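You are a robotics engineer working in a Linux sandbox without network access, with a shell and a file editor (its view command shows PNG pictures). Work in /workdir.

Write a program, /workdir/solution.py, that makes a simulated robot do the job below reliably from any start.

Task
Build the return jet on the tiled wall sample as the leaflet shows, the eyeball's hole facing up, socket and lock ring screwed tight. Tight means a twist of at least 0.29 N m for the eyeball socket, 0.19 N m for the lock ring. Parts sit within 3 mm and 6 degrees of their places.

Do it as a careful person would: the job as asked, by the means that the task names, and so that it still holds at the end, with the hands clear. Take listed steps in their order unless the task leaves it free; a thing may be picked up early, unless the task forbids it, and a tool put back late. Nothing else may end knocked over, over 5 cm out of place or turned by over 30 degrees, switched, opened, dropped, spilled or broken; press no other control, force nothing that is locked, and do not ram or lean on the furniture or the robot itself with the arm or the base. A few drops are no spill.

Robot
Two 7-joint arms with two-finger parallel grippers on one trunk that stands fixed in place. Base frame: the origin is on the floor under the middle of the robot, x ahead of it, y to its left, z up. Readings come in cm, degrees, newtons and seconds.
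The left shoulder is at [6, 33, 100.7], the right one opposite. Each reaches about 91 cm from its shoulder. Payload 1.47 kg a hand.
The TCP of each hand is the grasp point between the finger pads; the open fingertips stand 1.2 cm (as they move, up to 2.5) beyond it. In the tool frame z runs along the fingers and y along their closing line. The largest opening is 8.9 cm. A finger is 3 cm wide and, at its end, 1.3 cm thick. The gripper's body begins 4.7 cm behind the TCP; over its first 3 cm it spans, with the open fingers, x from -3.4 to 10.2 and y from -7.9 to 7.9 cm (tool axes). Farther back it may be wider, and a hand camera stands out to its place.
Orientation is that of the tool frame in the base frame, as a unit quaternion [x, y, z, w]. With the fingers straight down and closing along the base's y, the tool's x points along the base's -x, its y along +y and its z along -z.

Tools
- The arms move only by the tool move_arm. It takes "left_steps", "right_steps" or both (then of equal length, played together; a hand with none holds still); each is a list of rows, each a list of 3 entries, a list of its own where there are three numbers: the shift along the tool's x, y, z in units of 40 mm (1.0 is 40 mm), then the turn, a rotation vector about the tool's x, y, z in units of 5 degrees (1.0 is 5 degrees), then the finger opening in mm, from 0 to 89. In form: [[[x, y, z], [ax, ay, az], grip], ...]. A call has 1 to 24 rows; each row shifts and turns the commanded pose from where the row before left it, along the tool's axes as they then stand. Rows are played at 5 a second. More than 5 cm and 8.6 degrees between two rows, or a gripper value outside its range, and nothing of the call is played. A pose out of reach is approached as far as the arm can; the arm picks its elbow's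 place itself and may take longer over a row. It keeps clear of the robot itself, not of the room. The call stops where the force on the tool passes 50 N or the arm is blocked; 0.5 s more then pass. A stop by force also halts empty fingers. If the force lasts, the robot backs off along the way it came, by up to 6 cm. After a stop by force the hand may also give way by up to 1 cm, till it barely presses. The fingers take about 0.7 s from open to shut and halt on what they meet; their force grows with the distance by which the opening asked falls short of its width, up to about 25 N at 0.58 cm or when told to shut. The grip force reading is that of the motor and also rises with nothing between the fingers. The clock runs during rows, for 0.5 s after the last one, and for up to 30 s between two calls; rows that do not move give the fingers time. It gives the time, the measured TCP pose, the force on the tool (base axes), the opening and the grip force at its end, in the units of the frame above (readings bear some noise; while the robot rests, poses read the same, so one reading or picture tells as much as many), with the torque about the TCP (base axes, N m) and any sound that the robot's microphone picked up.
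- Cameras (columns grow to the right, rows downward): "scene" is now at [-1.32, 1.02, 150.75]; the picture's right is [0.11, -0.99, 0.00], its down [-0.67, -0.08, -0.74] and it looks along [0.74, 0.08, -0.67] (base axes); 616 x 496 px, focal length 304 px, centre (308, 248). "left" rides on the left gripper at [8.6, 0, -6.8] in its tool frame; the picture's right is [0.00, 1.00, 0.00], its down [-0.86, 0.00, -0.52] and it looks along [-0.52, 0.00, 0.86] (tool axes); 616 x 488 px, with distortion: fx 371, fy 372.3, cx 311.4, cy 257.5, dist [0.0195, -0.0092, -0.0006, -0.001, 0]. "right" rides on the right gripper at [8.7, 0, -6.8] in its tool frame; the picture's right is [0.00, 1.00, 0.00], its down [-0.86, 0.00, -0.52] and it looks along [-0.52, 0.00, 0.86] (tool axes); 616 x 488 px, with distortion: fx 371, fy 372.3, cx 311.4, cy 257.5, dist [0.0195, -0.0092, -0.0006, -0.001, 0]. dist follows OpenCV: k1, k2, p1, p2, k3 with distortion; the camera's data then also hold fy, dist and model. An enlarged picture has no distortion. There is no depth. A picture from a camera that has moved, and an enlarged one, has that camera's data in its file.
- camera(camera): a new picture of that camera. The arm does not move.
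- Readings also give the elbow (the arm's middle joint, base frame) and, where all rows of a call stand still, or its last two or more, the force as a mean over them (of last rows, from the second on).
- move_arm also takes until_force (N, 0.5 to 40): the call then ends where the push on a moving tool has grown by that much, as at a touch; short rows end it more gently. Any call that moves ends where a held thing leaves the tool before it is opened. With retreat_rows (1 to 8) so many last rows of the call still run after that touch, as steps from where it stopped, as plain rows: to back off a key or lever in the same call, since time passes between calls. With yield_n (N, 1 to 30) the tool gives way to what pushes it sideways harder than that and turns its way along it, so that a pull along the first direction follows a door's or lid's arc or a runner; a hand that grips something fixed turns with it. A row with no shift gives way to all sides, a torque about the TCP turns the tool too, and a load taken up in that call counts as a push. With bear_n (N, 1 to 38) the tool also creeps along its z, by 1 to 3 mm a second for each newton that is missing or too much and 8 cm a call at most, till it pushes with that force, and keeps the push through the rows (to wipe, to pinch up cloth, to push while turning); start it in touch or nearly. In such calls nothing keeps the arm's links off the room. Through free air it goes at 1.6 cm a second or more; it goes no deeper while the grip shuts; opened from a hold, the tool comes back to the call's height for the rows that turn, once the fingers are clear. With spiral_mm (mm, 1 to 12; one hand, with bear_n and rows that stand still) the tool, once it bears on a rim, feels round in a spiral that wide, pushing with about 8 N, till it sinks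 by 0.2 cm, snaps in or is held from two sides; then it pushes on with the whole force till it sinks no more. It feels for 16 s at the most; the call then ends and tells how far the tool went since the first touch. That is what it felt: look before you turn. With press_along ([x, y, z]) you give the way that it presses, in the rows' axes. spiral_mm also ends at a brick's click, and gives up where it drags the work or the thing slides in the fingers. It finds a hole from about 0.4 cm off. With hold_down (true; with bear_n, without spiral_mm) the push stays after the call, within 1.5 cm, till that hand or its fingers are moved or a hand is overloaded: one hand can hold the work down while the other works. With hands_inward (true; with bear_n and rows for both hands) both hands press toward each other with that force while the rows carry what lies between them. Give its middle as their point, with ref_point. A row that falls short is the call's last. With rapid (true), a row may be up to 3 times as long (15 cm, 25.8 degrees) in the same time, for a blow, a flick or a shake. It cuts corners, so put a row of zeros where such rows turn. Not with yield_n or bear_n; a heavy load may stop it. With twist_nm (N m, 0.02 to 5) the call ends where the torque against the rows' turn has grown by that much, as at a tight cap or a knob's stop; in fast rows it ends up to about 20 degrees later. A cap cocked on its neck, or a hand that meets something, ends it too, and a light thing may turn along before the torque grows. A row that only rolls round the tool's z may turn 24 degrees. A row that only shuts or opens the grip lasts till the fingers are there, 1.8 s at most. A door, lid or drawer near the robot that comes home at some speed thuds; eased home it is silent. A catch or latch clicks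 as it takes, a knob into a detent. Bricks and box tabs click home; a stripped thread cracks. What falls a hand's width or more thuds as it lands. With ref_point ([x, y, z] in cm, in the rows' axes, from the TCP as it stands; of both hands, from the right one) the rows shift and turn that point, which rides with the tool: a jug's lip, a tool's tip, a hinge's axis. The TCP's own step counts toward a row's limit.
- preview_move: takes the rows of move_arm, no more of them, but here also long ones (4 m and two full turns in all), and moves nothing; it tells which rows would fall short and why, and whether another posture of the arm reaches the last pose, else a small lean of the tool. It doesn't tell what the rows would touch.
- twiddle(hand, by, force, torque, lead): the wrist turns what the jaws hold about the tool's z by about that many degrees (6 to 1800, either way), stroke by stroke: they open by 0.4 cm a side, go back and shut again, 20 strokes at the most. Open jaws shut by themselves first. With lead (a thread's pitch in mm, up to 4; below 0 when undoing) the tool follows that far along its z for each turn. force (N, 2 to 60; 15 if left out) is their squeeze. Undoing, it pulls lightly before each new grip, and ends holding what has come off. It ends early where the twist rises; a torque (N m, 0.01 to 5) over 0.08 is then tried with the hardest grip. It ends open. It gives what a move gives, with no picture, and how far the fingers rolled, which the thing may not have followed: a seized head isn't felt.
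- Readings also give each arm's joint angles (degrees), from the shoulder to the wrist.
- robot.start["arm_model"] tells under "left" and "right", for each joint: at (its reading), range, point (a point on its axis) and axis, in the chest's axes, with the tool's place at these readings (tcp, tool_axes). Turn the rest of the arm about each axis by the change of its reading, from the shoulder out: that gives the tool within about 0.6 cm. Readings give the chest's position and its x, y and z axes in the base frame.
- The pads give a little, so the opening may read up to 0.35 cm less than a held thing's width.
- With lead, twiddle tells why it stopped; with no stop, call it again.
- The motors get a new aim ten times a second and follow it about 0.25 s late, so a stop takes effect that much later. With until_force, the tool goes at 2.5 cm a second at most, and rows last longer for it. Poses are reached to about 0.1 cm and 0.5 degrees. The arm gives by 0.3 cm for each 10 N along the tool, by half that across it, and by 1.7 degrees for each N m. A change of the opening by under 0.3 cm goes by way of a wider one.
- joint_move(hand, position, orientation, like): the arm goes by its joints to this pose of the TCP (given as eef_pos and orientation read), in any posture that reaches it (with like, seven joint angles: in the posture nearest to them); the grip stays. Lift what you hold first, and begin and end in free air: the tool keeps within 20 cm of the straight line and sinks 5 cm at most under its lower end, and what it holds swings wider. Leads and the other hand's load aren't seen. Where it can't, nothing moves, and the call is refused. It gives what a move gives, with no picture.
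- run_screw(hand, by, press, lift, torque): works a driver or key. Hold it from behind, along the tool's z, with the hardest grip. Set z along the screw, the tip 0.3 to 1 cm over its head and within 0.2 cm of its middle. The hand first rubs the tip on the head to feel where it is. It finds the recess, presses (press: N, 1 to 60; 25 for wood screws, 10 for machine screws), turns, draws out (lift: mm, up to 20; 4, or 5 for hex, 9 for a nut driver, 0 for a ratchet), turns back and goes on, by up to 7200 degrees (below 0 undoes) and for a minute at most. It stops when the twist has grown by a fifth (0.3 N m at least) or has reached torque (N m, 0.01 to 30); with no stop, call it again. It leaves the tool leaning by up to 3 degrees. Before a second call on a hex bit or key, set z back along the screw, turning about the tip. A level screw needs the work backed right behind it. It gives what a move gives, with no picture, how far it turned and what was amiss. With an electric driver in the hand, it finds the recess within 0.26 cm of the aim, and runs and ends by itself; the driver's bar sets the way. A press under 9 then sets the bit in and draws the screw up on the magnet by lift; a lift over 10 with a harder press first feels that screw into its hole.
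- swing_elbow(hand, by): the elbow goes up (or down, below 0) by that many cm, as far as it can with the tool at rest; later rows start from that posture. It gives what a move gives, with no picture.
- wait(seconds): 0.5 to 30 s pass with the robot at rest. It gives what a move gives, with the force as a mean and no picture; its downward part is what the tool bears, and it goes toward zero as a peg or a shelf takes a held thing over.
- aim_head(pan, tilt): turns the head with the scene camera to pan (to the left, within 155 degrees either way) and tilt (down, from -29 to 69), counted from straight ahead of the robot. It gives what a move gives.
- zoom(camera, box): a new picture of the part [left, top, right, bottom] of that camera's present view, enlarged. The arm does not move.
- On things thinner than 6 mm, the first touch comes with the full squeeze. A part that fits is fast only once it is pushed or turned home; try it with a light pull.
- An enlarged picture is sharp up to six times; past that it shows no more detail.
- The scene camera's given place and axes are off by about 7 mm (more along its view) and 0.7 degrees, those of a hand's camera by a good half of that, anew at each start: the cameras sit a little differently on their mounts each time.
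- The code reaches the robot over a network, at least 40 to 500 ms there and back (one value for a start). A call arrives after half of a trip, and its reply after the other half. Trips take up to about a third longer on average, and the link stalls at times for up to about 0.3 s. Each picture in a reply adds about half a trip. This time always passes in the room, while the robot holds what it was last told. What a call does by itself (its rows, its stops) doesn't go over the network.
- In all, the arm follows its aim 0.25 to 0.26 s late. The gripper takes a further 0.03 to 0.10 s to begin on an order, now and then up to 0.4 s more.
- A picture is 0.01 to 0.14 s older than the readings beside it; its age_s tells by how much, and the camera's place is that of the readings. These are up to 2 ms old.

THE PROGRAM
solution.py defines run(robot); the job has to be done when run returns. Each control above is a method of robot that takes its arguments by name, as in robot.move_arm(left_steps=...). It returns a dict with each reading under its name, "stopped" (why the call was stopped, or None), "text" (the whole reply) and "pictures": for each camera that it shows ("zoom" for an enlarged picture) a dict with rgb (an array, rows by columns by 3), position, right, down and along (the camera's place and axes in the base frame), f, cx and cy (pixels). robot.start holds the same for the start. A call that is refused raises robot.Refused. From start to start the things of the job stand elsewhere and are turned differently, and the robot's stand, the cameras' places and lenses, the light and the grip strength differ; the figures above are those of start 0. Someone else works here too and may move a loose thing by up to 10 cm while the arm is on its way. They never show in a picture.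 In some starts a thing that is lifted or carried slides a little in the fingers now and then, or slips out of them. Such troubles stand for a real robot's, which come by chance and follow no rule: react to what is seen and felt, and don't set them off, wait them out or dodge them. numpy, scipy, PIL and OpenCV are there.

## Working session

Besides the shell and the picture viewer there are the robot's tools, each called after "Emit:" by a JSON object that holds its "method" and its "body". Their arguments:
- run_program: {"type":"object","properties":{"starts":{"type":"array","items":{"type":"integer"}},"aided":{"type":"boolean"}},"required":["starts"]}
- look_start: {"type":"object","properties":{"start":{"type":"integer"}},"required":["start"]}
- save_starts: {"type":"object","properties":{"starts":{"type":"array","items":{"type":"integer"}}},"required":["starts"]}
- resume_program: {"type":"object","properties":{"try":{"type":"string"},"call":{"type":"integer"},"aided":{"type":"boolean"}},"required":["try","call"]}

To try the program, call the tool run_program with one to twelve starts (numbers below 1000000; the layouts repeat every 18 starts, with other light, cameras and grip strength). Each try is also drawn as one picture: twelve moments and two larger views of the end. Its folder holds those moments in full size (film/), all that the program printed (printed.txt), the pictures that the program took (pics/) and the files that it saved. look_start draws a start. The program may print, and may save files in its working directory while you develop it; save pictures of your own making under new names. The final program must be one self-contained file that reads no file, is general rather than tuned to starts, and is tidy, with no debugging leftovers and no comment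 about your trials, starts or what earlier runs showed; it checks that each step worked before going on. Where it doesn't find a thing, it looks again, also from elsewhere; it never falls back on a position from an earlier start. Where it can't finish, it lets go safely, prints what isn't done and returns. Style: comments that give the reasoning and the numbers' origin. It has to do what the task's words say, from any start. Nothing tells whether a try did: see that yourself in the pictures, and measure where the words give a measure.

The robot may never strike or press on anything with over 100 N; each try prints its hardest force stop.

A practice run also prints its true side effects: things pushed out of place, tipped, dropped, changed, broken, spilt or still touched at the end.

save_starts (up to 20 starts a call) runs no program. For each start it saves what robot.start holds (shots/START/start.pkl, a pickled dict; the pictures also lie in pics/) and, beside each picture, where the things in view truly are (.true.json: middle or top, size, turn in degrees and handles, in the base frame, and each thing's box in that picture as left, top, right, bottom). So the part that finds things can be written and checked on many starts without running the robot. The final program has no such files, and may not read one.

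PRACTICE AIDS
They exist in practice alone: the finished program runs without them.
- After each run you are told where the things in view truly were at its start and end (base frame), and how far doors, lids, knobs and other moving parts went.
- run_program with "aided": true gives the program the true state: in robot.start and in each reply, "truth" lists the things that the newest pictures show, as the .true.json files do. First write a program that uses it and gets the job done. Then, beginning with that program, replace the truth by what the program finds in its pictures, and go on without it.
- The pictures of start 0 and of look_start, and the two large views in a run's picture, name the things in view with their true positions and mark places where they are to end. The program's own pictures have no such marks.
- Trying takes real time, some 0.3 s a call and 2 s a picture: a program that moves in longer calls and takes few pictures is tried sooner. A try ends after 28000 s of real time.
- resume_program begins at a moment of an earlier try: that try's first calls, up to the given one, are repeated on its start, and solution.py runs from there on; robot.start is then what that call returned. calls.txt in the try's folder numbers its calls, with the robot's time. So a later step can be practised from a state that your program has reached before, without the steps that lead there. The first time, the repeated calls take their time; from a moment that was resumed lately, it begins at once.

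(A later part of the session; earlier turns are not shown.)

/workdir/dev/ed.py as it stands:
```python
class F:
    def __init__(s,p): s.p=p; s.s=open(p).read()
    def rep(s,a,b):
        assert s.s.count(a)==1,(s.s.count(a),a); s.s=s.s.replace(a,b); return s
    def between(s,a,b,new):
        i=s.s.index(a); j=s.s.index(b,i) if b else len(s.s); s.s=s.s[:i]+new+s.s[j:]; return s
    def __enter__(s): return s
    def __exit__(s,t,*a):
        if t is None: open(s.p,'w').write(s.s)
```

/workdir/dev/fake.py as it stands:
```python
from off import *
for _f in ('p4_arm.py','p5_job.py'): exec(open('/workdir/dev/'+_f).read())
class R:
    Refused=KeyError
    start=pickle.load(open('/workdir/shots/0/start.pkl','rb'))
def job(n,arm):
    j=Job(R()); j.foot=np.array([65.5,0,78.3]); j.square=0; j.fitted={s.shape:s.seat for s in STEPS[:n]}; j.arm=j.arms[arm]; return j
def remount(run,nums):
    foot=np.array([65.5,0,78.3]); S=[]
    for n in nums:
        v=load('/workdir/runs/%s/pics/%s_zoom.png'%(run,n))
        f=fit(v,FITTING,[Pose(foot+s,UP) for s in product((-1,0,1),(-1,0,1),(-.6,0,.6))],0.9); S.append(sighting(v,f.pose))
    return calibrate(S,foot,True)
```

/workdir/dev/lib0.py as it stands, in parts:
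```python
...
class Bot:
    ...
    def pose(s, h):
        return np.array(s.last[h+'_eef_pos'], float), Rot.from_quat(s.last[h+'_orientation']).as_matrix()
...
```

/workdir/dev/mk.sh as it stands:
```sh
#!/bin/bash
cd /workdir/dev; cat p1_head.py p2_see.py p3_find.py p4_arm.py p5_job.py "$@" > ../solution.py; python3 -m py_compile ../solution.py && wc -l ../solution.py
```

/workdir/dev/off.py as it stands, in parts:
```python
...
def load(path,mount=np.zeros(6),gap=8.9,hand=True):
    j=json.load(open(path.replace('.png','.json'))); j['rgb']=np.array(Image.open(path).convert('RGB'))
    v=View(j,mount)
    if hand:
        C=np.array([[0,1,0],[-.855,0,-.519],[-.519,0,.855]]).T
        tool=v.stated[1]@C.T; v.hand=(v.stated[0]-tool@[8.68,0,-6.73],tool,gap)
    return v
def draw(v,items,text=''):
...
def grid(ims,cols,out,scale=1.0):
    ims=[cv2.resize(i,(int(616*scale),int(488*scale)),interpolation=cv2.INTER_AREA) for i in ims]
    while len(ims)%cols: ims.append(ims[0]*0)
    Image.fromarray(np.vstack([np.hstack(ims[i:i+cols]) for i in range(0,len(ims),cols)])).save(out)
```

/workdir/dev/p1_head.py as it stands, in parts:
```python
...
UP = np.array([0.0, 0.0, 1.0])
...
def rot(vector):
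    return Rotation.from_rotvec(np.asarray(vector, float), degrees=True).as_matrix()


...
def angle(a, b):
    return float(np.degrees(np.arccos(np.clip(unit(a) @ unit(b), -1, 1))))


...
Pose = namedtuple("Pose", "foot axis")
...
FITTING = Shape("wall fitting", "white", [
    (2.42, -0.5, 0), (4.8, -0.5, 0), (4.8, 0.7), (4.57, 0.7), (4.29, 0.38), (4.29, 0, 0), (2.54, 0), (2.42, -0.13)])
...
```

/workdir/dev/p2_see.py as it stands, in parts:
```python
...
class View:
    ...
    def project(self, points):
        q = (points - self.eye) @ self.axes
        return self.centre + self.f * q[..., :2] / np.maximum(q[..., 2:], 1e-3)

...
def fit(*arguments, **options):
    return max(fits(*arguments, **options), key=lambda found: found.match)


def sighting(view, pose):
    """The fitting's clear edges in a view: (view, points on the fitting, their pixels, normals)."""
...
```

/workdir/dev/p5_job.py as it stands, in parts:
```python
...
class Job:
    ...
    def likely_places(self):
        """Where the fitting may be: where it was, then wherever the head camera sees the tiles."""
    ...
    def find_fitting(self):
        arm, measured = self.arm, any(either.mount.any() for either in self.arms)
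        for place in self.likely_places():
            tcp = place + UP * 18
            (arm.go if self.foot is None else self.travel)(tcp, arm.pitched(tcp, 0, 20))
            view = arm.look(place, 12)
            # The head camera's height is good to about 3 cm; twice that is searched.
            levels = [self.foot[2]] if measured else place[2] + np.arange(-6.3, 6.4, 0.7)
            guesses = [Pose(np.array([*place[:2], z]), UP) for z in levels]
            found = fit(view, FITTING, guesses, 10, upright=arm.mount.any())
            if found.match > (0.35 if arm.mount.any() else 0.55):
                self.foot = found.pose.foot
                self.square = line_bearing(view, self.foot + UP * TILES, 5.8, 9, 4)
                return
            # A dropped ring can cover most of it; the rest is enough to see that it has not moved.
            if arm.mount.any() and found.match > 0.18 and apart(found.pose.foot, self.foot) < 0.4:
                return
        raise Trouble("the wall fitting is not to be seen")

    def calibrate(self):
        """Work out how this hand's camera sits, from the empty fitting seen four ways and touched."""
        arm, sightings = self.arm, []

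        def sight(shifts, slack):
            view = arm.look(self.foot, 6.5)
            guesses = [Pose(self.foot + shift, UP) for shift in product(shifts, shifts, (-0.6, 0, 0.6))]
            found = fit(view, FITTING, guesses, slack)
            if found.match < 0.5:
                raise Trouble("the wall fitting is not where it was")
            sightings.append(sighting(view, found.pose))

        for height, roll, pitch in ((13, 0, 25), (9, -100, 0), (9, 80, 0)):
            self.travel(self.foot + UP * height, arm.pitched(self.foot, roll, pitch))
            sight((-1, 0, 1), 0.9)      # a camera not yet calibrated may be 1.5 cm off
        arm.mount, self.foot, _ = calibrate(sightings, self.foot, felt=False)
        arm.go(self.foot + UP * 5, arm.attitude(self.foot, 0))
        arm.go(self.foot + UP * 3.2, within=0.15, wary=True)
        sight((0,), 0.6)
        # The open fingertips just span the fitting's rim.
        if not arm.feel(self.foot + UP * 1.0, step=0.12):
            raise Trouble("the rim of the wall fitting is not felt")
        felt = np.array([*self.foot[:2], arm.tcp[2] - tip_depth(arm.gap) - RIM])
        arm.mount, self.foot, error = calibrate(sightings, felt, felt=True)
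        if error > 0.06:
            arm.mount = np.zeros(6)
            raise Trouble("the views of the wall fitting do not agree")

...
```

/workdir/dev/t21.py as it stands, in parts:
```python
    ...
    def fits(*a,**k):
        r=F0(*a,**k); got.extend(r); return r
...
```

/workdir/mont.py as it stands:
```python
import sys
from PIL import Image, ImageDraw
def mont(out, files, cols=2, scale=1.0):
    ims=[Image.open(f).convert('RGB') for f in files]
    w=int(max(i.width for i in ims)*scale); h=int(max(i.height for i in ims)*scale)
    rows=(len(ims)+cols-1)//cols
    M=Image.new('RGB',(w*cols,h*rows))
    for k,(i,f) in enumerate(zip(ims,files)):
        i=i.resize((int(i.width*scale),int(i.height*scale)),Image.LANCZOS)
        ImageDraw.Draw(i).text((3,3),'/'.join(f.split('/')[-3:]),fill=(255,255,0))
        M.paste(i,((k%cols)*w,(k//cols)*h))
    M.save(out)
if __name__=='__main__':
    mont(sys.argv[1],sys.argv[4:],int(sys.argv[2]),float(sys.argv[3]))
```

```bash
cd /workdir; cat dev/off.py; cat dev/pic.py; ls runs/060_start103/pics | grep png | tr '\n' ' '; P=runs/060_start103/pics; python3 mont.py /tmp/m1.png 3 0.8 $P/009_zoom.png $P/011_zoom.png $P/015_zoom.png $P/040_zoom.png $P/048_zoom.png $P/053_zoom.png $P/057_zoom.png $P/061_zoom.png $P/065_zoom.png
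```

```text
import json, glob, pickle, time, sys
from PIL import Image
for _f in ('p1_head.py','p2_see.py','p3_find.py'): exec(open('/workdir/dev/'+_f).read())
PARTS = (GASKET, FACE_RING, SOCKET, EYEBALL, LOCK_RING)
np.set_printoptions(suppress=True,precision=3,linewidth=200)
def load(path,mount=np.zeros(6),gap=8.9,hand=True):
    j=json.load(open(path.replace('.png','.json'))); j['rgb']=np.array(Image.open(path).convert('RGB'))
    v=View(j,mount)
    if hand:
        C=np.array([[0,1,0],[-.855,0,-.519],[-.519,0,.855]]).T
        tool=v.stated[1]@C.T; v.hand=(v.stated[0]-tool@[8.68,0,-6.73],tool,gap)
    return v
def draw(v,items,text=''):
    im=v.rgb.copy()
    for shape,pose,*o in items:
        P,px,n=v.outline(shape,pose,*o)
        if len(P)==0: continue
        off,c=v.edges(px,n,2.0); ok=(c>FAINT)&(abs(off)<max(1,0.03*v.scale(pose.foot)))
        for u,k in zip(px,ok): cv2.circle(im,(int(round(u[0]*16)),int(round(u[1]*16))),20,(0,255,0) if k else (255,0,0),-1,cv2.LINE_AA,4)
    cv2.putText(im,text,(5,18),0,0.55,(255,255,0),2)
    return im
def grid(ims,cols,out,scale=1.0):
    ims=[cv2.resize(i,(int(616*scale),int(488*scale)),interpolation=cv2.INTER_AREA) for i in ims]
    while len(ims)%cols: ims.append(ims[0]*0)
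    Image.fromarray(np.vstack([np.hstack(ims[i:i+cols]) for i in range(0,len(ims),cols)])).save(out)
# picture file for call number n of a run
import glob,re
def pic(run,n):
    L=[l.split() for l in open('/workdir/runs/%s/calls.txt'%run)]
    k=sum(1 for l in L if l and l[0].isdigit() and int(l[0])<=n and l[3]=='zoom')
    return sorted(glob.glob('/workdir/runs/%s/pics/*_zoom.png'%run))[k-1]
if __name__=='__main__':
    import sys; print(' '.join(pic(a.split(':')[0],int(a.split(':')[1])) for a in sys.argv[1:]))
000_left.png 000_right.png 000_scene.png 007_scene.png 009_zoom.png 011_zoom.png 015_zoom.png 019_zoom.png 023_zoom.png 029_zoom.png 030_zoom.png 031_zoom.png 033_zoom.png 034_zoom.png 040_zoom.png 045_scene.png 048_zoom.png 051_scene.png 053_zoom.png 055_scene.png 057_zoom.png 059_scene.png 061_zoom.png 063_scene.png 065_zoom.png 067_zoom.png 072_scene.png 075_zoom.png 078_scene.png 080_zoom.png 082_scene.png 084_zoom.png 086_scene.png 088_zoom.png 090_scene.png 092_zoom.png 094_zoom.png 099_scene.png 102_zoom.png 105_scene.png 107_zoom.png 109_scene.png 111_zoom.png 113_scene.png 115_zoom.png 117_scene.png 119_zoom.png 121_zoom.png 126_scene.png 129_zoom.png 131_scene.png 133_zoom.png 135_scene.png 137_zoom.png 139_scene.png 141_zoom.png 143_scene.png 145_zoom.png 
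```

View /tmp/m1.png

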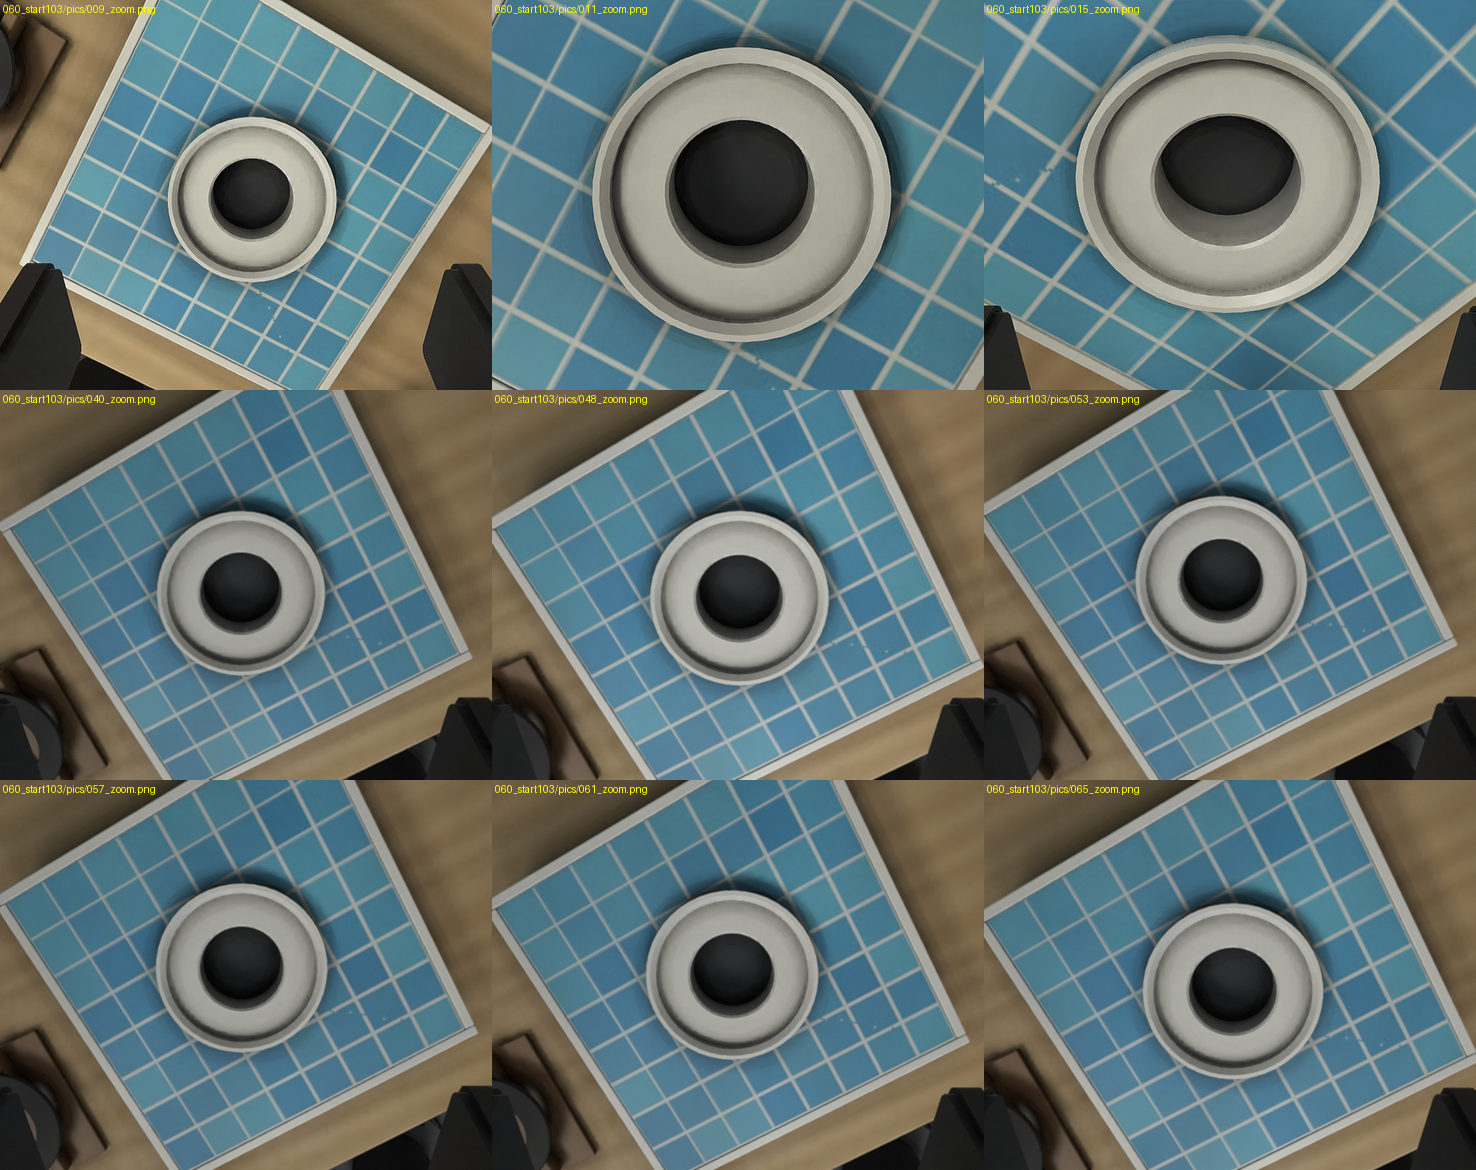

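```bash
cd /workdir/dev; cat > t103.py <<'E'
from fake import *
ims=[]
for n in ('009','040','048','053'):
    v=load('/workdir/runs/060_start103/pics/%s_zoom.png'%n)
    for lv in ([78.3], 78.3+np.arange(-6.3,6.4,0.7)):
        F=fits(v,FITTING,[Pose(np.array([65.5,0,z]),UP) for z in lv],10)
        print(n,len(lv),[(round(f.match,2),f.pose.foot.round(2),round(angle(f.pose.axis,UP),1)) for f in F])
        f=max(F,key=lambda f:f.match)
        im=draw(v,[(FITTING,f.pose)],'%s %d %.2f'%(n,len(lv),f.match))
        u=v.project(f.pose.foot).astype(int)
        ims.append(cv2.resize(im[u[1]-122:u[1]+122,u[0]-154:u[0]+154],None,fx=2,fy=2))
grid(ims[:6],2,'/tmp/m2.png')
E
python3 t103.py
```

```text
009 1 [(0.92, array([65.71,  0.05, 78.07]), 0.8)]
009 19 [(0.92, array([65.71,  0.05, 78.07]), 0.8), (0.69, array([65.59, -0.02, 78.04]), 5.2), (0.46, array([65.43, -0.15, 76.23]), 0.6)]
040 1 [(0.46, array([65.33,  0.19, 78.1 ]), 4.2)]
040 19 [(0.89, array([65.46,  0.18, 79.54]), 0.6), (0.65, array([65.41,  0.36, 79.1 ]), 8.4), (0.46, array([65.34,  0.2 , 78.07]), 4.4)]
048 1 [(0.45, array([65.33,  0.17, 78.15]), 4.1)]
048 19 [(0.91, array([65.44,  0.18, 79.51]), 0.7), (0.63, array([65.39,  0.36, 79.09]), 7.8), (0.49, array([65.17,  0.31, 77.96]), 3.2)]
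053 1 [(0.45, array([65.38,  0.18, 78.08]), 4.9)]
053 19 [(0.91, array([65.46,  0.19, 79.48]), 0.7), (0.91, array([65.46,  0.19, 79.49]), 0.7), (0.51, array([65.24,  0.34, 77.88]), 4.0)]
```

View /tmp/m2.png

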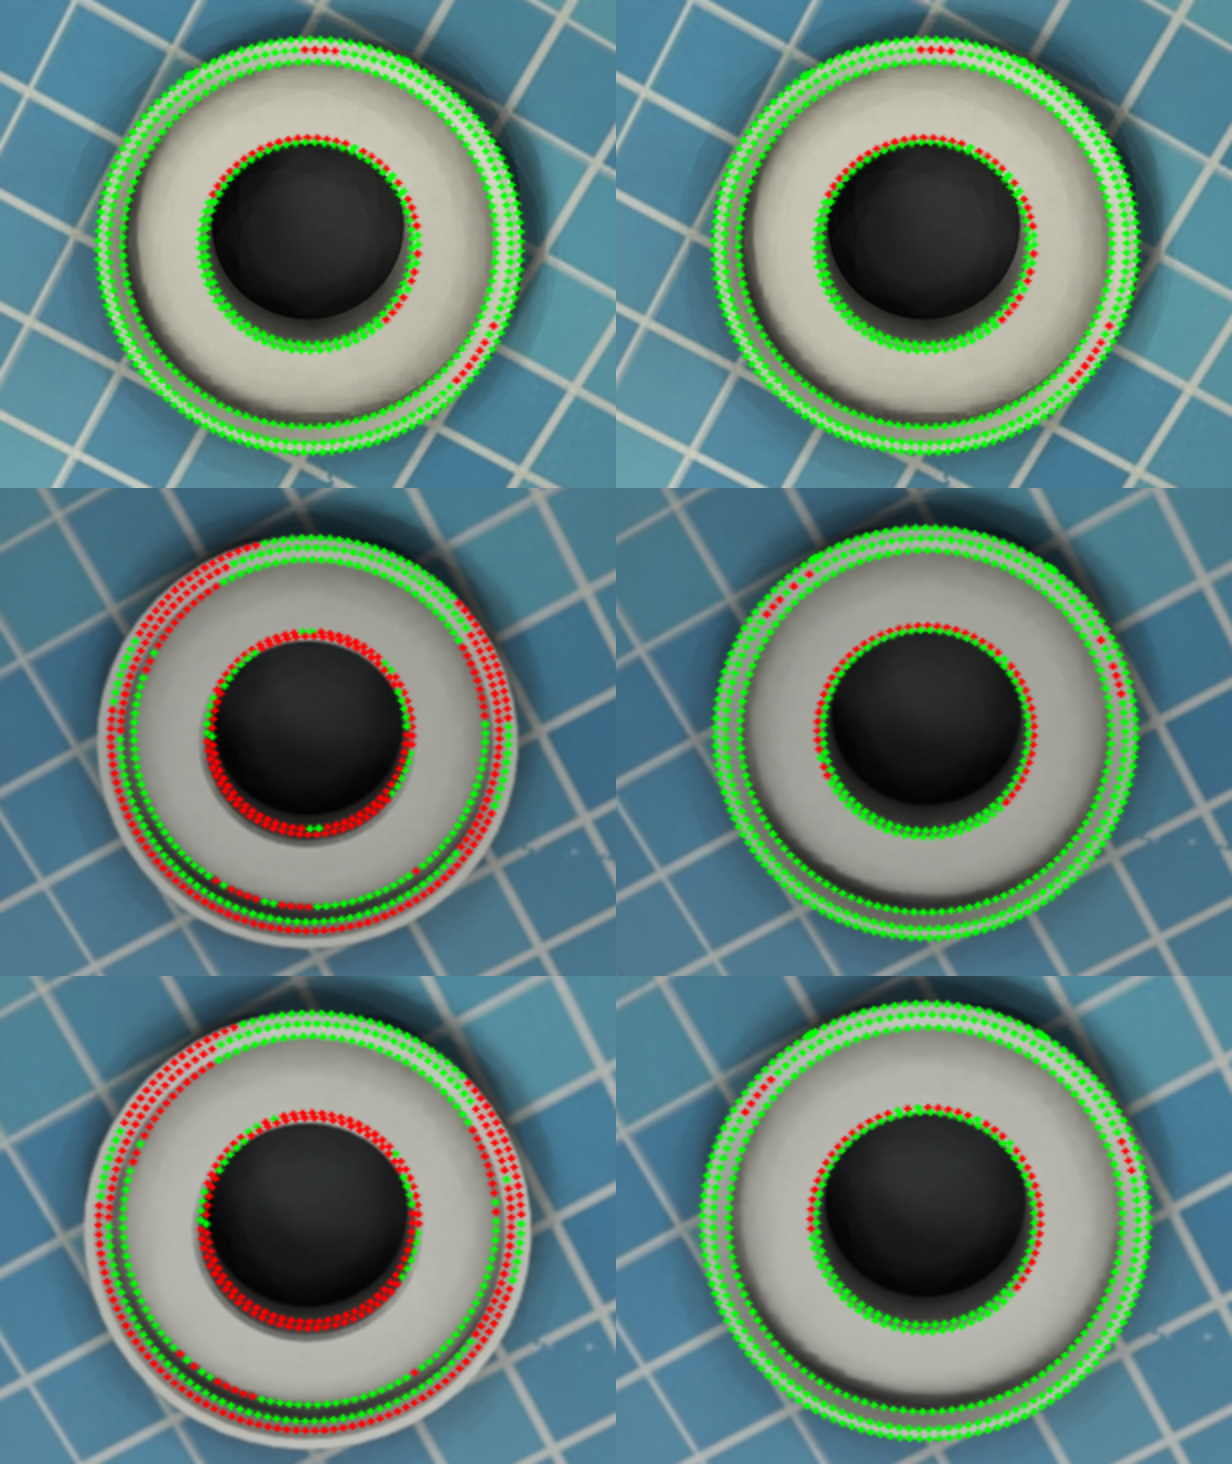

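```bash
cd /workdir/dev; nproc; ls ../runs | wc -l; ls -d ../runs/05* ../runs/06* | wc -l; cat dbg.py; grep -h -i "mount" ../runs/059*/log.txt | head -5
```

```text
2
190
51


# ======== development wrapper
import time as _time
PARTS = (GASKET, FACE_RING, SOCKET, EYEBALL, LOCK_RING)
np.set_printoptions(suppress=True,precision=2,linewidth=220)
_LOG=open('log.txt','w')
_S=dict(n=0,t=0,truth={},k=0)
def _log(*a):
    print('%4d %6.1f'%(_S['n'],_S['t']),*a,file=_LOG,flush=True)
class _Proxy:
    def __init__(s,r): s._r=r; s.start=r.start; s.Refused=r.Refused
    def __getattr__(s,n):
        f=getattr(s._r,n)
        def g(**k):
            _S['n']+=1
            r=f(**k); _S['t']=r.get('time',_S['t'])
            if 'truth' in r and r.get('pictures'): _S['truth']={t['name']:t for t in r['truth']}
            e=r.get('right_elbow')
            if e: _S['j']=(r['left_joint angles'],r['right_joint angles'])
            if e and (e[1]<-43 and abs(e[1]-_S.get('e',0))>2 or n=='swing_elbow'): _S['e']=e[1]; _log('    elbow',n,e,r['right_joint angles'])
            if r.get('stopped'): _log('    stop',n,r['stopped'][:110])
            if n=='twiddle': _log('    twiddle',k['by'],k['torque'],'rolled',r.get('fingers rolled'),r[k['hand']+'_eef_pos'])
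            return r
        return g
def _tr(shape):
    t=_S['truth'].get(shape.name)
    return '' if not t else 'TRUE %s z%s tilt %s'%(t['centre'],t['foot_top_z'],t['tilt'])
def _ps(shape,p): return 'mid %s foot z %.2f tilt %.1f'%(shape.middle(p),p.foot[2],angle(p.axis,UP))
_fit0=fits
def fits(view,shape,guesses,*a,**k):
    F=_fit0(view,shape,guesses,*a,**k); f=max(F,key=lambda f:f.match)
    if f.match>0.45: _log('      fit',shape.name,'n%d %.2f'%(len(guesses),f.match),_ps(shape,f.pose),_tr(shape))
    else: _log('      low',shape.name,'n%d %.2f'%(len(guesses),f.match))
    return F
def _wrap(name):
    f=getattr(Job,name)
    def g(self,*a,**k):
        a0=getattr(getattr(a[0],'shape',None),'name','') if a and isinstance(a[0],Step) else ''
        if name not in ('' if self.arm.twisted else 'straighten','choose_grip','see_held','reach_round','start_thread'): _log(name,a0,self.arm.name,np.round(self.arm.reply[self.arm.name+'_joint angles']) if name in ('approach','straighten','find_fitting') else '')
        r=f(self,*a,**k); A=self.arm
        if name=='choose_grip':
            ro,le=A.angles(r[0],r[1]); _log('    grip',r[0],'roll %.0f lean %.1f room %.2f'%(ro,np.linalg.norm(le),r[2]))
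        if name=='see_held': _log('    held',self.held.foot,'skew %.1f gap %.2f'%(angle(self.held.axis,-UP),A.gap))
        if name=='reach_round': _log('    reached',A.tcp-a[2])
        if name=='start_thread': _log('   ',name,self.carried().foot-self.foot,A.reply[A.name+'_wrist_force'])
        if name=='calibrate': _log('    mount',A.mount,'foot',self.foot,'square %.0f'%self.square)
        return r
    setattr(Job,name,g)
for _n in 'straighten find_fitting calibrate survey search approach choose_grip reach_round pick see_held set_down insert nudge press_gasket wipe_upright start_thread screw recover'.split():
    if hasattr(Job,_n): _wrap(_n)
import pickle as _pk
_inst=Job.install
def _install(self,step):
    _pk.dump(dict(n=_S['n'],arm=self.arm.name,foot=self.foot,square=self.square,rest=self.rest,places={k.name:tuple(v) for k,v in self.places.items()},
        fitted={k.name:v for k,v in self.fitted.items()},arms=[(a.mount,a.wood,a.opening) for a in self.arms]),open('state%d.pkl'%STEPS.index(step),'wb'))
    _log('=== install',step.shape.name); _inst(self,step)
Job.install=_install
def _load(robot,path):
    S0=_pk.load(open('/workdir/shots/%d/start.pkl'%(int(path.split('_start')[1].split('/')[0])%18),'rb'))
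    robot.start=dict(robot.wait(seconds=0.5)); robot.start.setdefault('arm_model',S0['arm_model'])
    robot.start['pictures']={n:robot.camera(camera=n)['pictures'][n] for n in ('left','right')}
    D=_pk.load(open(path,'rb')); N={p.name:p for p in PARTS}; j=Job(robot)
    j.foot,j.square,j.rest=D['foot'],D['square'],D['rest']; j.places={N[k]:Pose(*v) for k,v in D['places'].items()}; j.fitted={N[k]:v for k,v in D['fitted'].items()}
    for a,(m,w,o) in zip(j.arms,D['arms']): a.mount,a.wood,a.opening=m,w,o
    j.arm=[a for a in j.arms if a.name==D['arm']][0]; return j
_init=Trouble.__init__
def _ti(self,*a): _log('!! TROUBLE',*a,_S.get('j')); _init(self,*a)
Trouble.__init__=_ti
_run=run
_lg=Job.let_go
def _let(self,step,pose): _log('    letgo',step.shape.middle(self.carried())-self.foot-UP*step.shape.height/2); _lg(self,step,pose)
Job.let_go=_let
def run(robot):
    t=_time.process_time(); P=_Proxy(robot); _run(P); P.aim_head(pan=0,tilt=45); P.camera(camera='scene')
    _log('FINAL',' | '.join(_tr(p)[5:] for p in PARTS)); _log('END cpu %.0f'%(_time.process_time()-t))
  20   36.7     mount [ 0.02  0.02 -0.02  0.47 -0.46  0.34] foot [65.5  -0.01 78.31] square 90
  45   74.4     mount [-0.39  0.22  0.39  0.24  0.17  0.07] foot [65.43 -0.09 78.31] square 91
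  20   43.2     mount [-0.15 -0.31 -0.15  0.15 -0.07 -0.15] foot [65.48  0.02 78.3 ] square 90
  45   90.2     mount [0.07 0.06 0.59 0.15 0.2  0.32] foot [65.42 -0.06 78.29] square 91
  21   41.9     mount [ 0.16 -0.2   0.25 -0.03 -0.13 -0.15] foot [65.48 -0.03 78.31] square 90
```

```bash
cd /workdir/dev; cat ../runs/060_start103/pics/040_zoom.json; echo; for f in ../runs/*/log.txt; do s=$(basename $(dirname $f) | sed 's/.*start//'); grep -h "mount" $f | head -2 | sed "s/^/$s /"; done | sed 's/[][]/ /g' | awk '{print $1,$5,$6,$7,$8,$9,$10}' | sort -u -k1,1n -k4,4n > /tmp/mounts.txt; python3 -c "
import numpy as np
np.set_printoptions(suppress=True,precision=2)
M=np.loadtxt('/tmp/mounts.txt'); print(M.shape); print(M[:,1:].std(0), M[:,1:].min(0), M[:,1:].max(0))
"
```

```text
{"position": [70.69, -2.87, 105.61], "right": [-0.4816, -0.8764, -0.0016], "down": [-0.8598, 0.4722, 0.1945], "along": [-0.1697, 0.095, -0.9809], "f": 570.0, "cx": 304.2, "cy": 236.0, "age_s": 0.097}
(221, 7)
[0.24 0.27 0.46 0.22 0.25 0.2 ] [-0.58 -0.75 -1.15 -0.5  -1.37 -0.94] [0.66 0.65 0.96 0.72 0.51 0.56]
```

```bash
cd /workdir/dev; cat > tcal.py <<'E'
from fake import *
import os
seen=set(); out=[]
part=int(sys.argv[1])
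for d in sorted(glob.glob('/workdir/runs/0*_start*'),reverse=True):
    s=int(d.split('start')[1]); 
    if int(d.split('/')[-1][:3])<28 or s in seen: continue
    Z=sorted(glob.glob(d+'/pics/*_zoom.png'))
    if len(Z)<20: continue
    J=[json.load(open(z.replace('.png','.json'))) for z in Z[:45]]
    if not (abs(J[0]['right'][0]-0.48)<0.1 and J[0]['position'][2]>100): continue
    seen.add(s)
    if s%2!=part: continue
    firsts=[0]+[i for i,j in enumerate(J) if abs(j['right'][0]+0.48)<0.1 and abs(j['along'][2]+0.981)<0.008 and j['f']>500 and j['f']<700 and abs(j['position'][2]-105.6)<2 and abs(j['position'][1]+3)<2][:1]
    for i in firsts:
        v=load(Z[i]); place=np.array([65.5,0,78.3])
        f=fit(v,FITTING,[Pose(place+UP*z,UP) for z in np.arange(-6.3,6.4,0.7)+0.3],10)
        foot=f.pose.foot; S=[]; ms=[f.match]
        for k in (1,2,3):
            v=load(Z[i+k]); g=fit(v,FITTING,[Pose(foot+sh,UP) for sh in product((-1,0,1),(-1,0,1),(-.6,0,.6))],0.9); S.append(sighting(v,g.pose)); ms.append(g.match)
        m,ft,e=calibrate(S,foot,False)
        v=load(Z[i+4],m); g=fit(v,FITTING,[Pose(ft+UP*z,UP) for z in (-.6,0,.6)],0.6); S.append(sighting(v,g.pose)); ms.append(g.match)
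        m2,ft2,e2=calibrate(S,np.array([*ft[:2],78.3]),True)
        print(s,'R' if i==0 else 'L','first dz %.2f pre dz %.2f'%(foot[2]-78.3,ft[2]-78.3),'match',np.round(ms,2),'mount',m2.round(2),'xy',(ft2[:2]-[65.5,0]).round(2),'err %.3f'%e2,flush=True)
E
(OMP_NUM_THREADS=1 timeout 560 python3 tcal.py 0 > /tmp/c0.txt 2>&1 &  OMP_NUM_THREADS=1 timeout 560 python3 tcal.py 1 > /tmp/c1.txt 2>&1; wait); cat /tmp/c0.txt /tmp/c1.txt | wc -l; cat /tmp/c0.txt /tmp/c1.txt | sort -k5,5g | (head -8; echo ...; tail -8)
```

```text
114
74 R first dz -1.14 pre dz -0.14 match [0.88 0.98 0.97 0.98 0.94] mount [-0.25  0.3  -1.06  0.43 -0.4   0.18] xy [-0.01 -0.02] err 0.006
36 R first dz -1.05 pre dz -0.18 match [0.87 0.96 0.97 0.98 0.92] mount [-0.07  0.31 -0.94  0.12 -0.33  0.41] xy [ 0.02 -0.  ] err 0.012
94 L first dz -1.01 pre dz -0.07 match [0.9  0.98 0.95 0.96 0.94] mount [ 0.24  0.48 -0.9  -0.04 -0.    0.06] xy [-0.02  0.11] err 0.005
100 L first dz -0.89 pre dz -0.06 match [0.92 0.98 0.96 0.96 0.95] mount [-0.09  0.64 -0.77  0.03  0.47 -0.16] xy [ 0.07 -0.03] err 0.007
79 R first dz -0.81 pre dz -0.14 match [0.89 0.97 0.95 0.97 0.95] mount [-0.21 -0.11 -0.85  0.42  0.18 -0.1 ] xy [ 0.03 -0.02] err 0.009
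88 R first dz -0.77 pre dz -0.06 match [0.92 0.96 0.97 0.96 0.94] mount [-0.36 -0.09 -0.74 -0.24 -0.26 -0.17] xy [-0.02 -0.01] err 0.008
4 R first dz -0.74 pre dz -0.08 match [0.91 0.97 0.96 0.98 0.94] mount [-0.13 -0.3  -0.78  0.04 -0.14  0.1 ] xy [-0.03  0.01] err 0.006
53 R first dz -0.71 pre dz -0.02 match [0.91 0.97 0.96 0.96 0.94] mount [-0.14 -0.49 -0.73 -0.31  0.07 -0.07] xy [-0.03 -0.01] err 0.008
...
74 L first dz 0.70 pre dz 0.05 match [0.93 0.99 0.96 0.96 0.93] mount [-0.15  0.19  0.8  -0.28 -0.32 -0.07] xy [-0.02 -0.1 ] err 0.006
78 R first dz 0.74 pre dz 0.02 match [0.84 0.95 0.95 0.94 0.92] mount [-0.38  0.64  0.93 -0.31  0.02 -0.21] xy [-0.    0.01] err 0.005
93 R first dz 0.78 pre dz -0.10 match [0.87 0.96 0.95 0.97 0.93] mount [ 0.28  0.16  0.78  0.46 -0.09  0.05] xy [-0.01  0.  ] err 0.008
2006 L first dz 0.85 pre dz -0.08 match [0.93 0.97 0.98 0.97 0.94] mount [ 0.02 -0.28  0.79  0.57 -0.19 -0.01] xy [-0.09  0.01] err 0.009
106 R first dz 0.87 pre dz -0.04 match [0.94 0.99 0.98 0.97 0.95] mount [ 0.34  0.27  0.97 -0.01  0.09 -0.  ] xy [-0.04  0.01] err 0.008
84 R first dz 0.98 pre dz -0.01 match [0.87 0.95 0.96 0.96 0.93] mount [-0.15  0.17  1.08 -0.08  0.34 -0.15] xy [-0.02 -0.01] err 0.007
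97 R first dz 1.02 pre dz 0.04 match [0.91 0.96 0.98 0.96 0.93] mount [-0.07 -0.03  1.06 -0.08  0.28  0.24] xy [0.04 0.  ] err 0.006
103 L first dz 1.24 pre dz 1.08 match [0.89 0.91 0.91 0.9  0.9 ] mount [ 0.   -0.23  1.17  0.25  0.03 -0.  ] xy [0.03 0.12] err 0.009
```

```bash
cd /workdir/dev; python3 - <<'E'
from ed import F
with F('p5_job.py') as f:
    f.rep('''        arm, measured = self.arm, any(either.mount.any() for either in self.arms)
        for place in self.likely_places():''','''        arm, calibrated = self.arm, self.arm.mount.any()
        for place in self.likely_places():''')
    f.rep('''            # The head camera's height is good to about 3 cm; twice that is searched.
            levels = [self.foot[2]] if measured else place[2] + np.arange(-6.3, 6.4, 0.7)
            guesses = [Pose(np.array([*place[:2], z]), UP) for z in levels]
            found = fit(view, FITTING, guesses, 10, upright=arm.mount.any())
            if found.match > (0.35 if arm.mount.any() else 0.55):''','''            # Heights from cameras not yet calibrated are good to about 3 cm; twice that is searched.
            levels = [self.foot[2]] if calibrated else place[2] + np.arange(-6.3, 6.4, 0.7)
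            guesses = [Pose(np.array([*place[:2], z]), UP) for z in levels]
            found = fit(view, FITTING, guesses, 10, upright=calibrated)
            if found.match > (0.35 if calibrated else 0.55):''')
    f.rep('''            if arm.mount.any() and found.match > 0.18 and''','''            if calibrated and found.match > 0.18 and''')
E
cat /tmp/c0.txt /tmp/c1.txt | sed 's/[][]/ /g' | awk '{print $10,$11,$12,$13,$14}' | python3 -c "
import sys,numpy as np
M=np.loadtxt(sys.stdin); print(M.min(0), np.median(M,0))"
cat > tcal2.py <<'E'
from fake import *
rng=np.random.default_rng(int(sys.argv[1]))
def ld(p,err,m=np.zeros(6)):
    v=load(p); pl,ax=v.stated; v.stated=(pl+ax@err[:3],ax@rot(err[3:])); v.remount(m); return v
D=[d for d in sorted(glob.glob('/workdir/runs/0[56]*_start*')) if d.split('/')[-1][:3] in ('052','060') and not d.endswith('start85')]
for t in range(30):
    d=D[rng.integers(len(D))]; Z=sorted(glob.glob(d+'/pics/*_zoom.png'))
    err=rng.normal(size=6)*[.45,.45,0.9,.5,.5,.5]
    v=ld(Z[0],err); place=np.array([65.5,0,78.3])+rng.normal(size=3)*[1,1,1.5]
    f=fit(v,FITTING,[Pose(place+UP*z,UP) for z in np.arange(-6.3,6.4,0.7)],10)
    foot=f.pose.foot; S=[]; ms=[f.match]
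    for k in (1,2,3):
        v=ld(Z[k],err); g=fit(v,FITTING,[Pose(foot+sh,UP) for sh in product((-1,0,1),(-1,0,1),(-.6,0,.6))],0.9); S.append(sighting(v,g.pose)); ms.append(g.match)
    m,ft,e=calibrate(S,foot,False)
    v=ld(Z[4],err,m); g=fit(v,FITTING,[Pose(ft+UP*z,UP) for z in (-.6,0,.6)],0.6); S.append(sighting(v,g.pose)); ms.append(g.match)
    m2,ft2,e2=calibrate(S,np.array([*ft[:2],78.3]),True)
    print(d[-8:],'first dz %5.2f pre dz %5.2f'%(foot[2]-78.3,ft[2]-78.3),'match',np.round(ms,2),'mount',m2.round(2),'xy',(ft2[:2]-[65.5,0]).round(2),'err %.3f'%e2,flush=True)
E
(OMP_NUM_THREADS=1 timeout 560 python3 tcal2.py 0 > /tmp/c0b.txt 2>&1 &  OMP_NUM_THREADS=1 timeout 560 python3 tcal2.py 1 > /tmp/c1b.txt 2>&1; wait); cat /tmp/c0b.txt /tmp/c1b.txt | sed 's/[][]/ /g' | awk '{m=$9; for(i=10;i<=13;i++) if($i<m) m=$i; print m, $0}' | sort -g | head -16
```

```text
[0.84 0.85 0.91 0.9  0.89] [0.91 0.97 0.96 0.96 0.94]
0.32 _start98 first dz -0.64 pre dz  0.41 match  0.89 0.98 0.32 0.97 0.93  mount  -1.06 -0.72 -0.95  0.71 -0.11  1.59  xy  -0.07 -0.12  err 0.051
0.49 _start87 first dz  2.34 pre dz  0.34 match  0.91 0.97 0.49 0.98 0.95  mount  -1.29 -0.31  2.08  0.58 -0.4  -0.51  xy   0.07 -0.16  err 0.063
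0.64 _start88 first dz  0.77 pre dz  0.04 match  0.92 0.96 0.64 0.96 0.94  mount  -0.77 -0.07  0.8  -0.5  -0.61 -0.36  xy   0.01 -0.03  err 0.012
0.85 _start94 first dz  0.04 pre dz -0.19 match  0.85 0.96 0.94 0.96 0.93  mount   0.3   0.54  0.14  0.3   0.16 -0.44  xy  0.02 0.01  err 0.016
0.85 _start94 first dz  2.42 pre dz -0.00 match  0.85 0.96 0.94 0.96 0.92  mount  -0.07 -0.32  2.38  0.26  1.09 -0.65  xy  0.01 0.01  err 0.017
0.86 _start84 first dz  2.08 pre dz  0.12 match  0.86 0.96 0.96 0.96 0.94  mount  -0.94 -0.71  2.04 -0.22  0.61 -0.16  xy  -0.02 -0.02  err 0.009
0.87 _start84 first dz  1.26 pre dz -0.04 match  0.87 0.96 0.97 0.96 0.94  mount  -0.19 -0.05  1.29  0.31  0.06  0.34  xy  -0.01 -0.02  err 0.008
0.87 _start93 first dz  1.30 pre dz -0.11 match  0.87 0.96 0.95 0.97 0.93  mount  0.26 0.71 1.4  0.48 0.33 0.07  xy  -0.01 -0.    err 0.008
0.87 _start93 first dz -1.86 pre dz -0.19 match  0.87 0.97 0.95 0.97 0.93  mount   0.2   0.57 -1.8   0.02  0.41  0.26  xy  -0. -0.  err 0.009
0.88 _start99 first dz  1.39 pre dz -0.01 match  0.88 0.97 0.96 0.97 0.93  mount  -0.59 -0.23  1.36  0.38  0.05  0.45  xy  -0.   -0.01  err 0.008
0.88 _start99 first dz -1.63 pre dz -0.19 match  0.88 0.97 0.96 0.97 0.93  mount  -0.69  0.54 -1.54  0.35  0.41  0.08  xy  -0. -0.  err 0.007
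0.88 start102 first dz -1.24 pre dz -0.06 match  0.88 0.96 0.97 0.96 0.93  mount  -0.46 -0.06 -1.17 -0.49  0.14  0.33  xy  -0.03  0.01  err 0.010
0.89 _start95 first dz  0.49 pre dz  0.06 match  0.89 0.96 0.95 0.97 0.91  mount   0.66 -0.04  0.58 -0.35 -0.14  0.58  xy   0.04 -0.03  err 0.009
0.89 _start95 first dz -0.03 pre dz -0.05 match  0.89 0.96 0.95 0.97 0.91  mount   0.31  0.39  0.1   0.07 -0.16  0.57  xy   0.04 -0.03  err 0.009
0.89 _start98 first dz  0.14 pre dz  0.13 match  0.89 0.98 0.95 0.97 0.93  mount  -0.7  -0.73  0.11 -0.54  0.11 -0.46  xy  0.03 0.    err 0.008
0.89 _start98 first dz  0.65 pre dz  0.02 match  0.89 0.98 0.96 0.98 0.92  mount  -0.37  0.16  0.7   0.09  0.26  0.24  xy   0.03 -0.    err 0.006
```

```bash
cd /workdir/dev; sed -i 's/(-.6,0,.6))\],0.9)/(-.6,0,.6))],1.5)/' tcal2.py; (OMP_NUM_THREADS=1 timeout 560 python3 tcal2.py 0 > /tmp/c0b.txt 2>&1 &  OMP_NUM_THREADS=1 timeout 560 python3 tcal2.py 1 > /tmp/c1b.txt 2>&1; wait); cat /tmp/c0b.txt /tmp/c1b.txt | wc -l; cat /tmp/c0b.txt /tmp/c1b.txt | sed 's/[][]/ /g' | awk '{m=$9; for(i=10;i<=13;i++) if($i<m) m=$i; print m, $0}' | sort -g | head -6
```

```text
60
0.53 _start87 first dz  2.34 pre dz  0.08 match  0.91 0.97 0.53 0.98 0.95  mount  -1.4  -0.36  2.16  0.51 -0.32 -0.94  xy   0.1  -0.08  err 0.032
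0.85 _start94 first dz  0.04 pre dz -0.19 match  0.85 0.96 0.94 0.96 0.93  mount   0.31  0.54  0.14  0.3   0.16 -0.44  xy  0.02 0.01  err 0.015
0.85 _start94 first dz  2.42 pre dz -0.00 match  0.85 0.96 0.94 0.96 0.92  mount  -0.07 -0.32  2.38  0.26  1.09 -0.65  xy  0.01 0.01  err 0.017
0.86 _start84 first dz  2.08 pre dz  0.12 match  0.86 0.96 0.96 0.96 0.94  mount  -0.94 -0.71  2.04 -0.22  0.61 -0.16  xy  -0.02 -0.02  err 0.009
0.87 _start84 first dz  1.26 pre dz -0.04 match  0.87 0.96 0.97 0.96 0.94  mount  -0.19 -0.05  1.29  0.31  0.06  0.34  xy  -0.01 -0.02  err 0.008
0.87 _start93 first dz  1.30 pre dz -0.11 match  0.87 0.96 0.95 0.97 0.92  mount  0.26 0.71 1.4  0.48 0.33 0.07  xy  -0.01 -0.    err 0.008
```

```bash
cd /workdir/dev; python3 - <<'E'
from ed import F
with F('p5_job.py') as f:
    f.rep('''sight((-1, 0, 1), 0.9)      # a camera not yet calibrated may be 1.5 cm off''','''sight((-1, 0, 1), 1.5)      # two views by a camera not yet calibrated may differ by 2 cm''')
E
./mk.sh; cd ..; md5sum solution.py; cp solution.py dev/bak/solution_final_c.py; diff dev/bak/solution_final_b.py solution.py; python3 -c "import solution"; rm -rf __pycache__
```

```text
1475 ../solution.py
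2d3dfec5a5bf56183dc53e0bb96ac965  solution.py
827c827
<         arm, measured = self.arm, any(either.mount.any() for either in self.arms)
---
>         arm, calibrated = self.arm, self.arm.mount.any()
832,833c832,833
<             # The head camera's height is good to about 3 cm; twice that is searched.
<             levels = [self.foot[2]] if measured else place[2] + np.arange(-6.3, 6.4, 0.7)
---
>             # Heights from cameras not yet calibrated are good to about 3 cm; twice that is searched.
>             levels = [self.foot[2]] if calibrated else place[2] + np.arange(-6.3, 6.4, 0.7)
835,836c835,836
<             found = fit(view, FITTING, guesses, 10, upright=arm.mount.any())
<             if found.match > (0.35 if arm.mount.any() else 0.55):
---
>             found = fit(view, FITTING, guesses, 10, upright=calibrated)
>             if found.match > (0.35 if calibrated else 0.55):
841c841
<             if arm.mount.any() and found.match > 0.18 and apart(found.pose.foot, self.foot) < 0.4:
---
>             if calibrated and found.match > 0.18 and apart(found.pose.foot, self.foot) < 0.4:
859c859
<             sight((-1, 0, 1), 0.9)      # a camera not yet calibrated may be 1.5 cm off
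---
>             sight((-1, 0, 1), 1.5)      # two views by a camera not yet calibrated may differ by 2 cm
```

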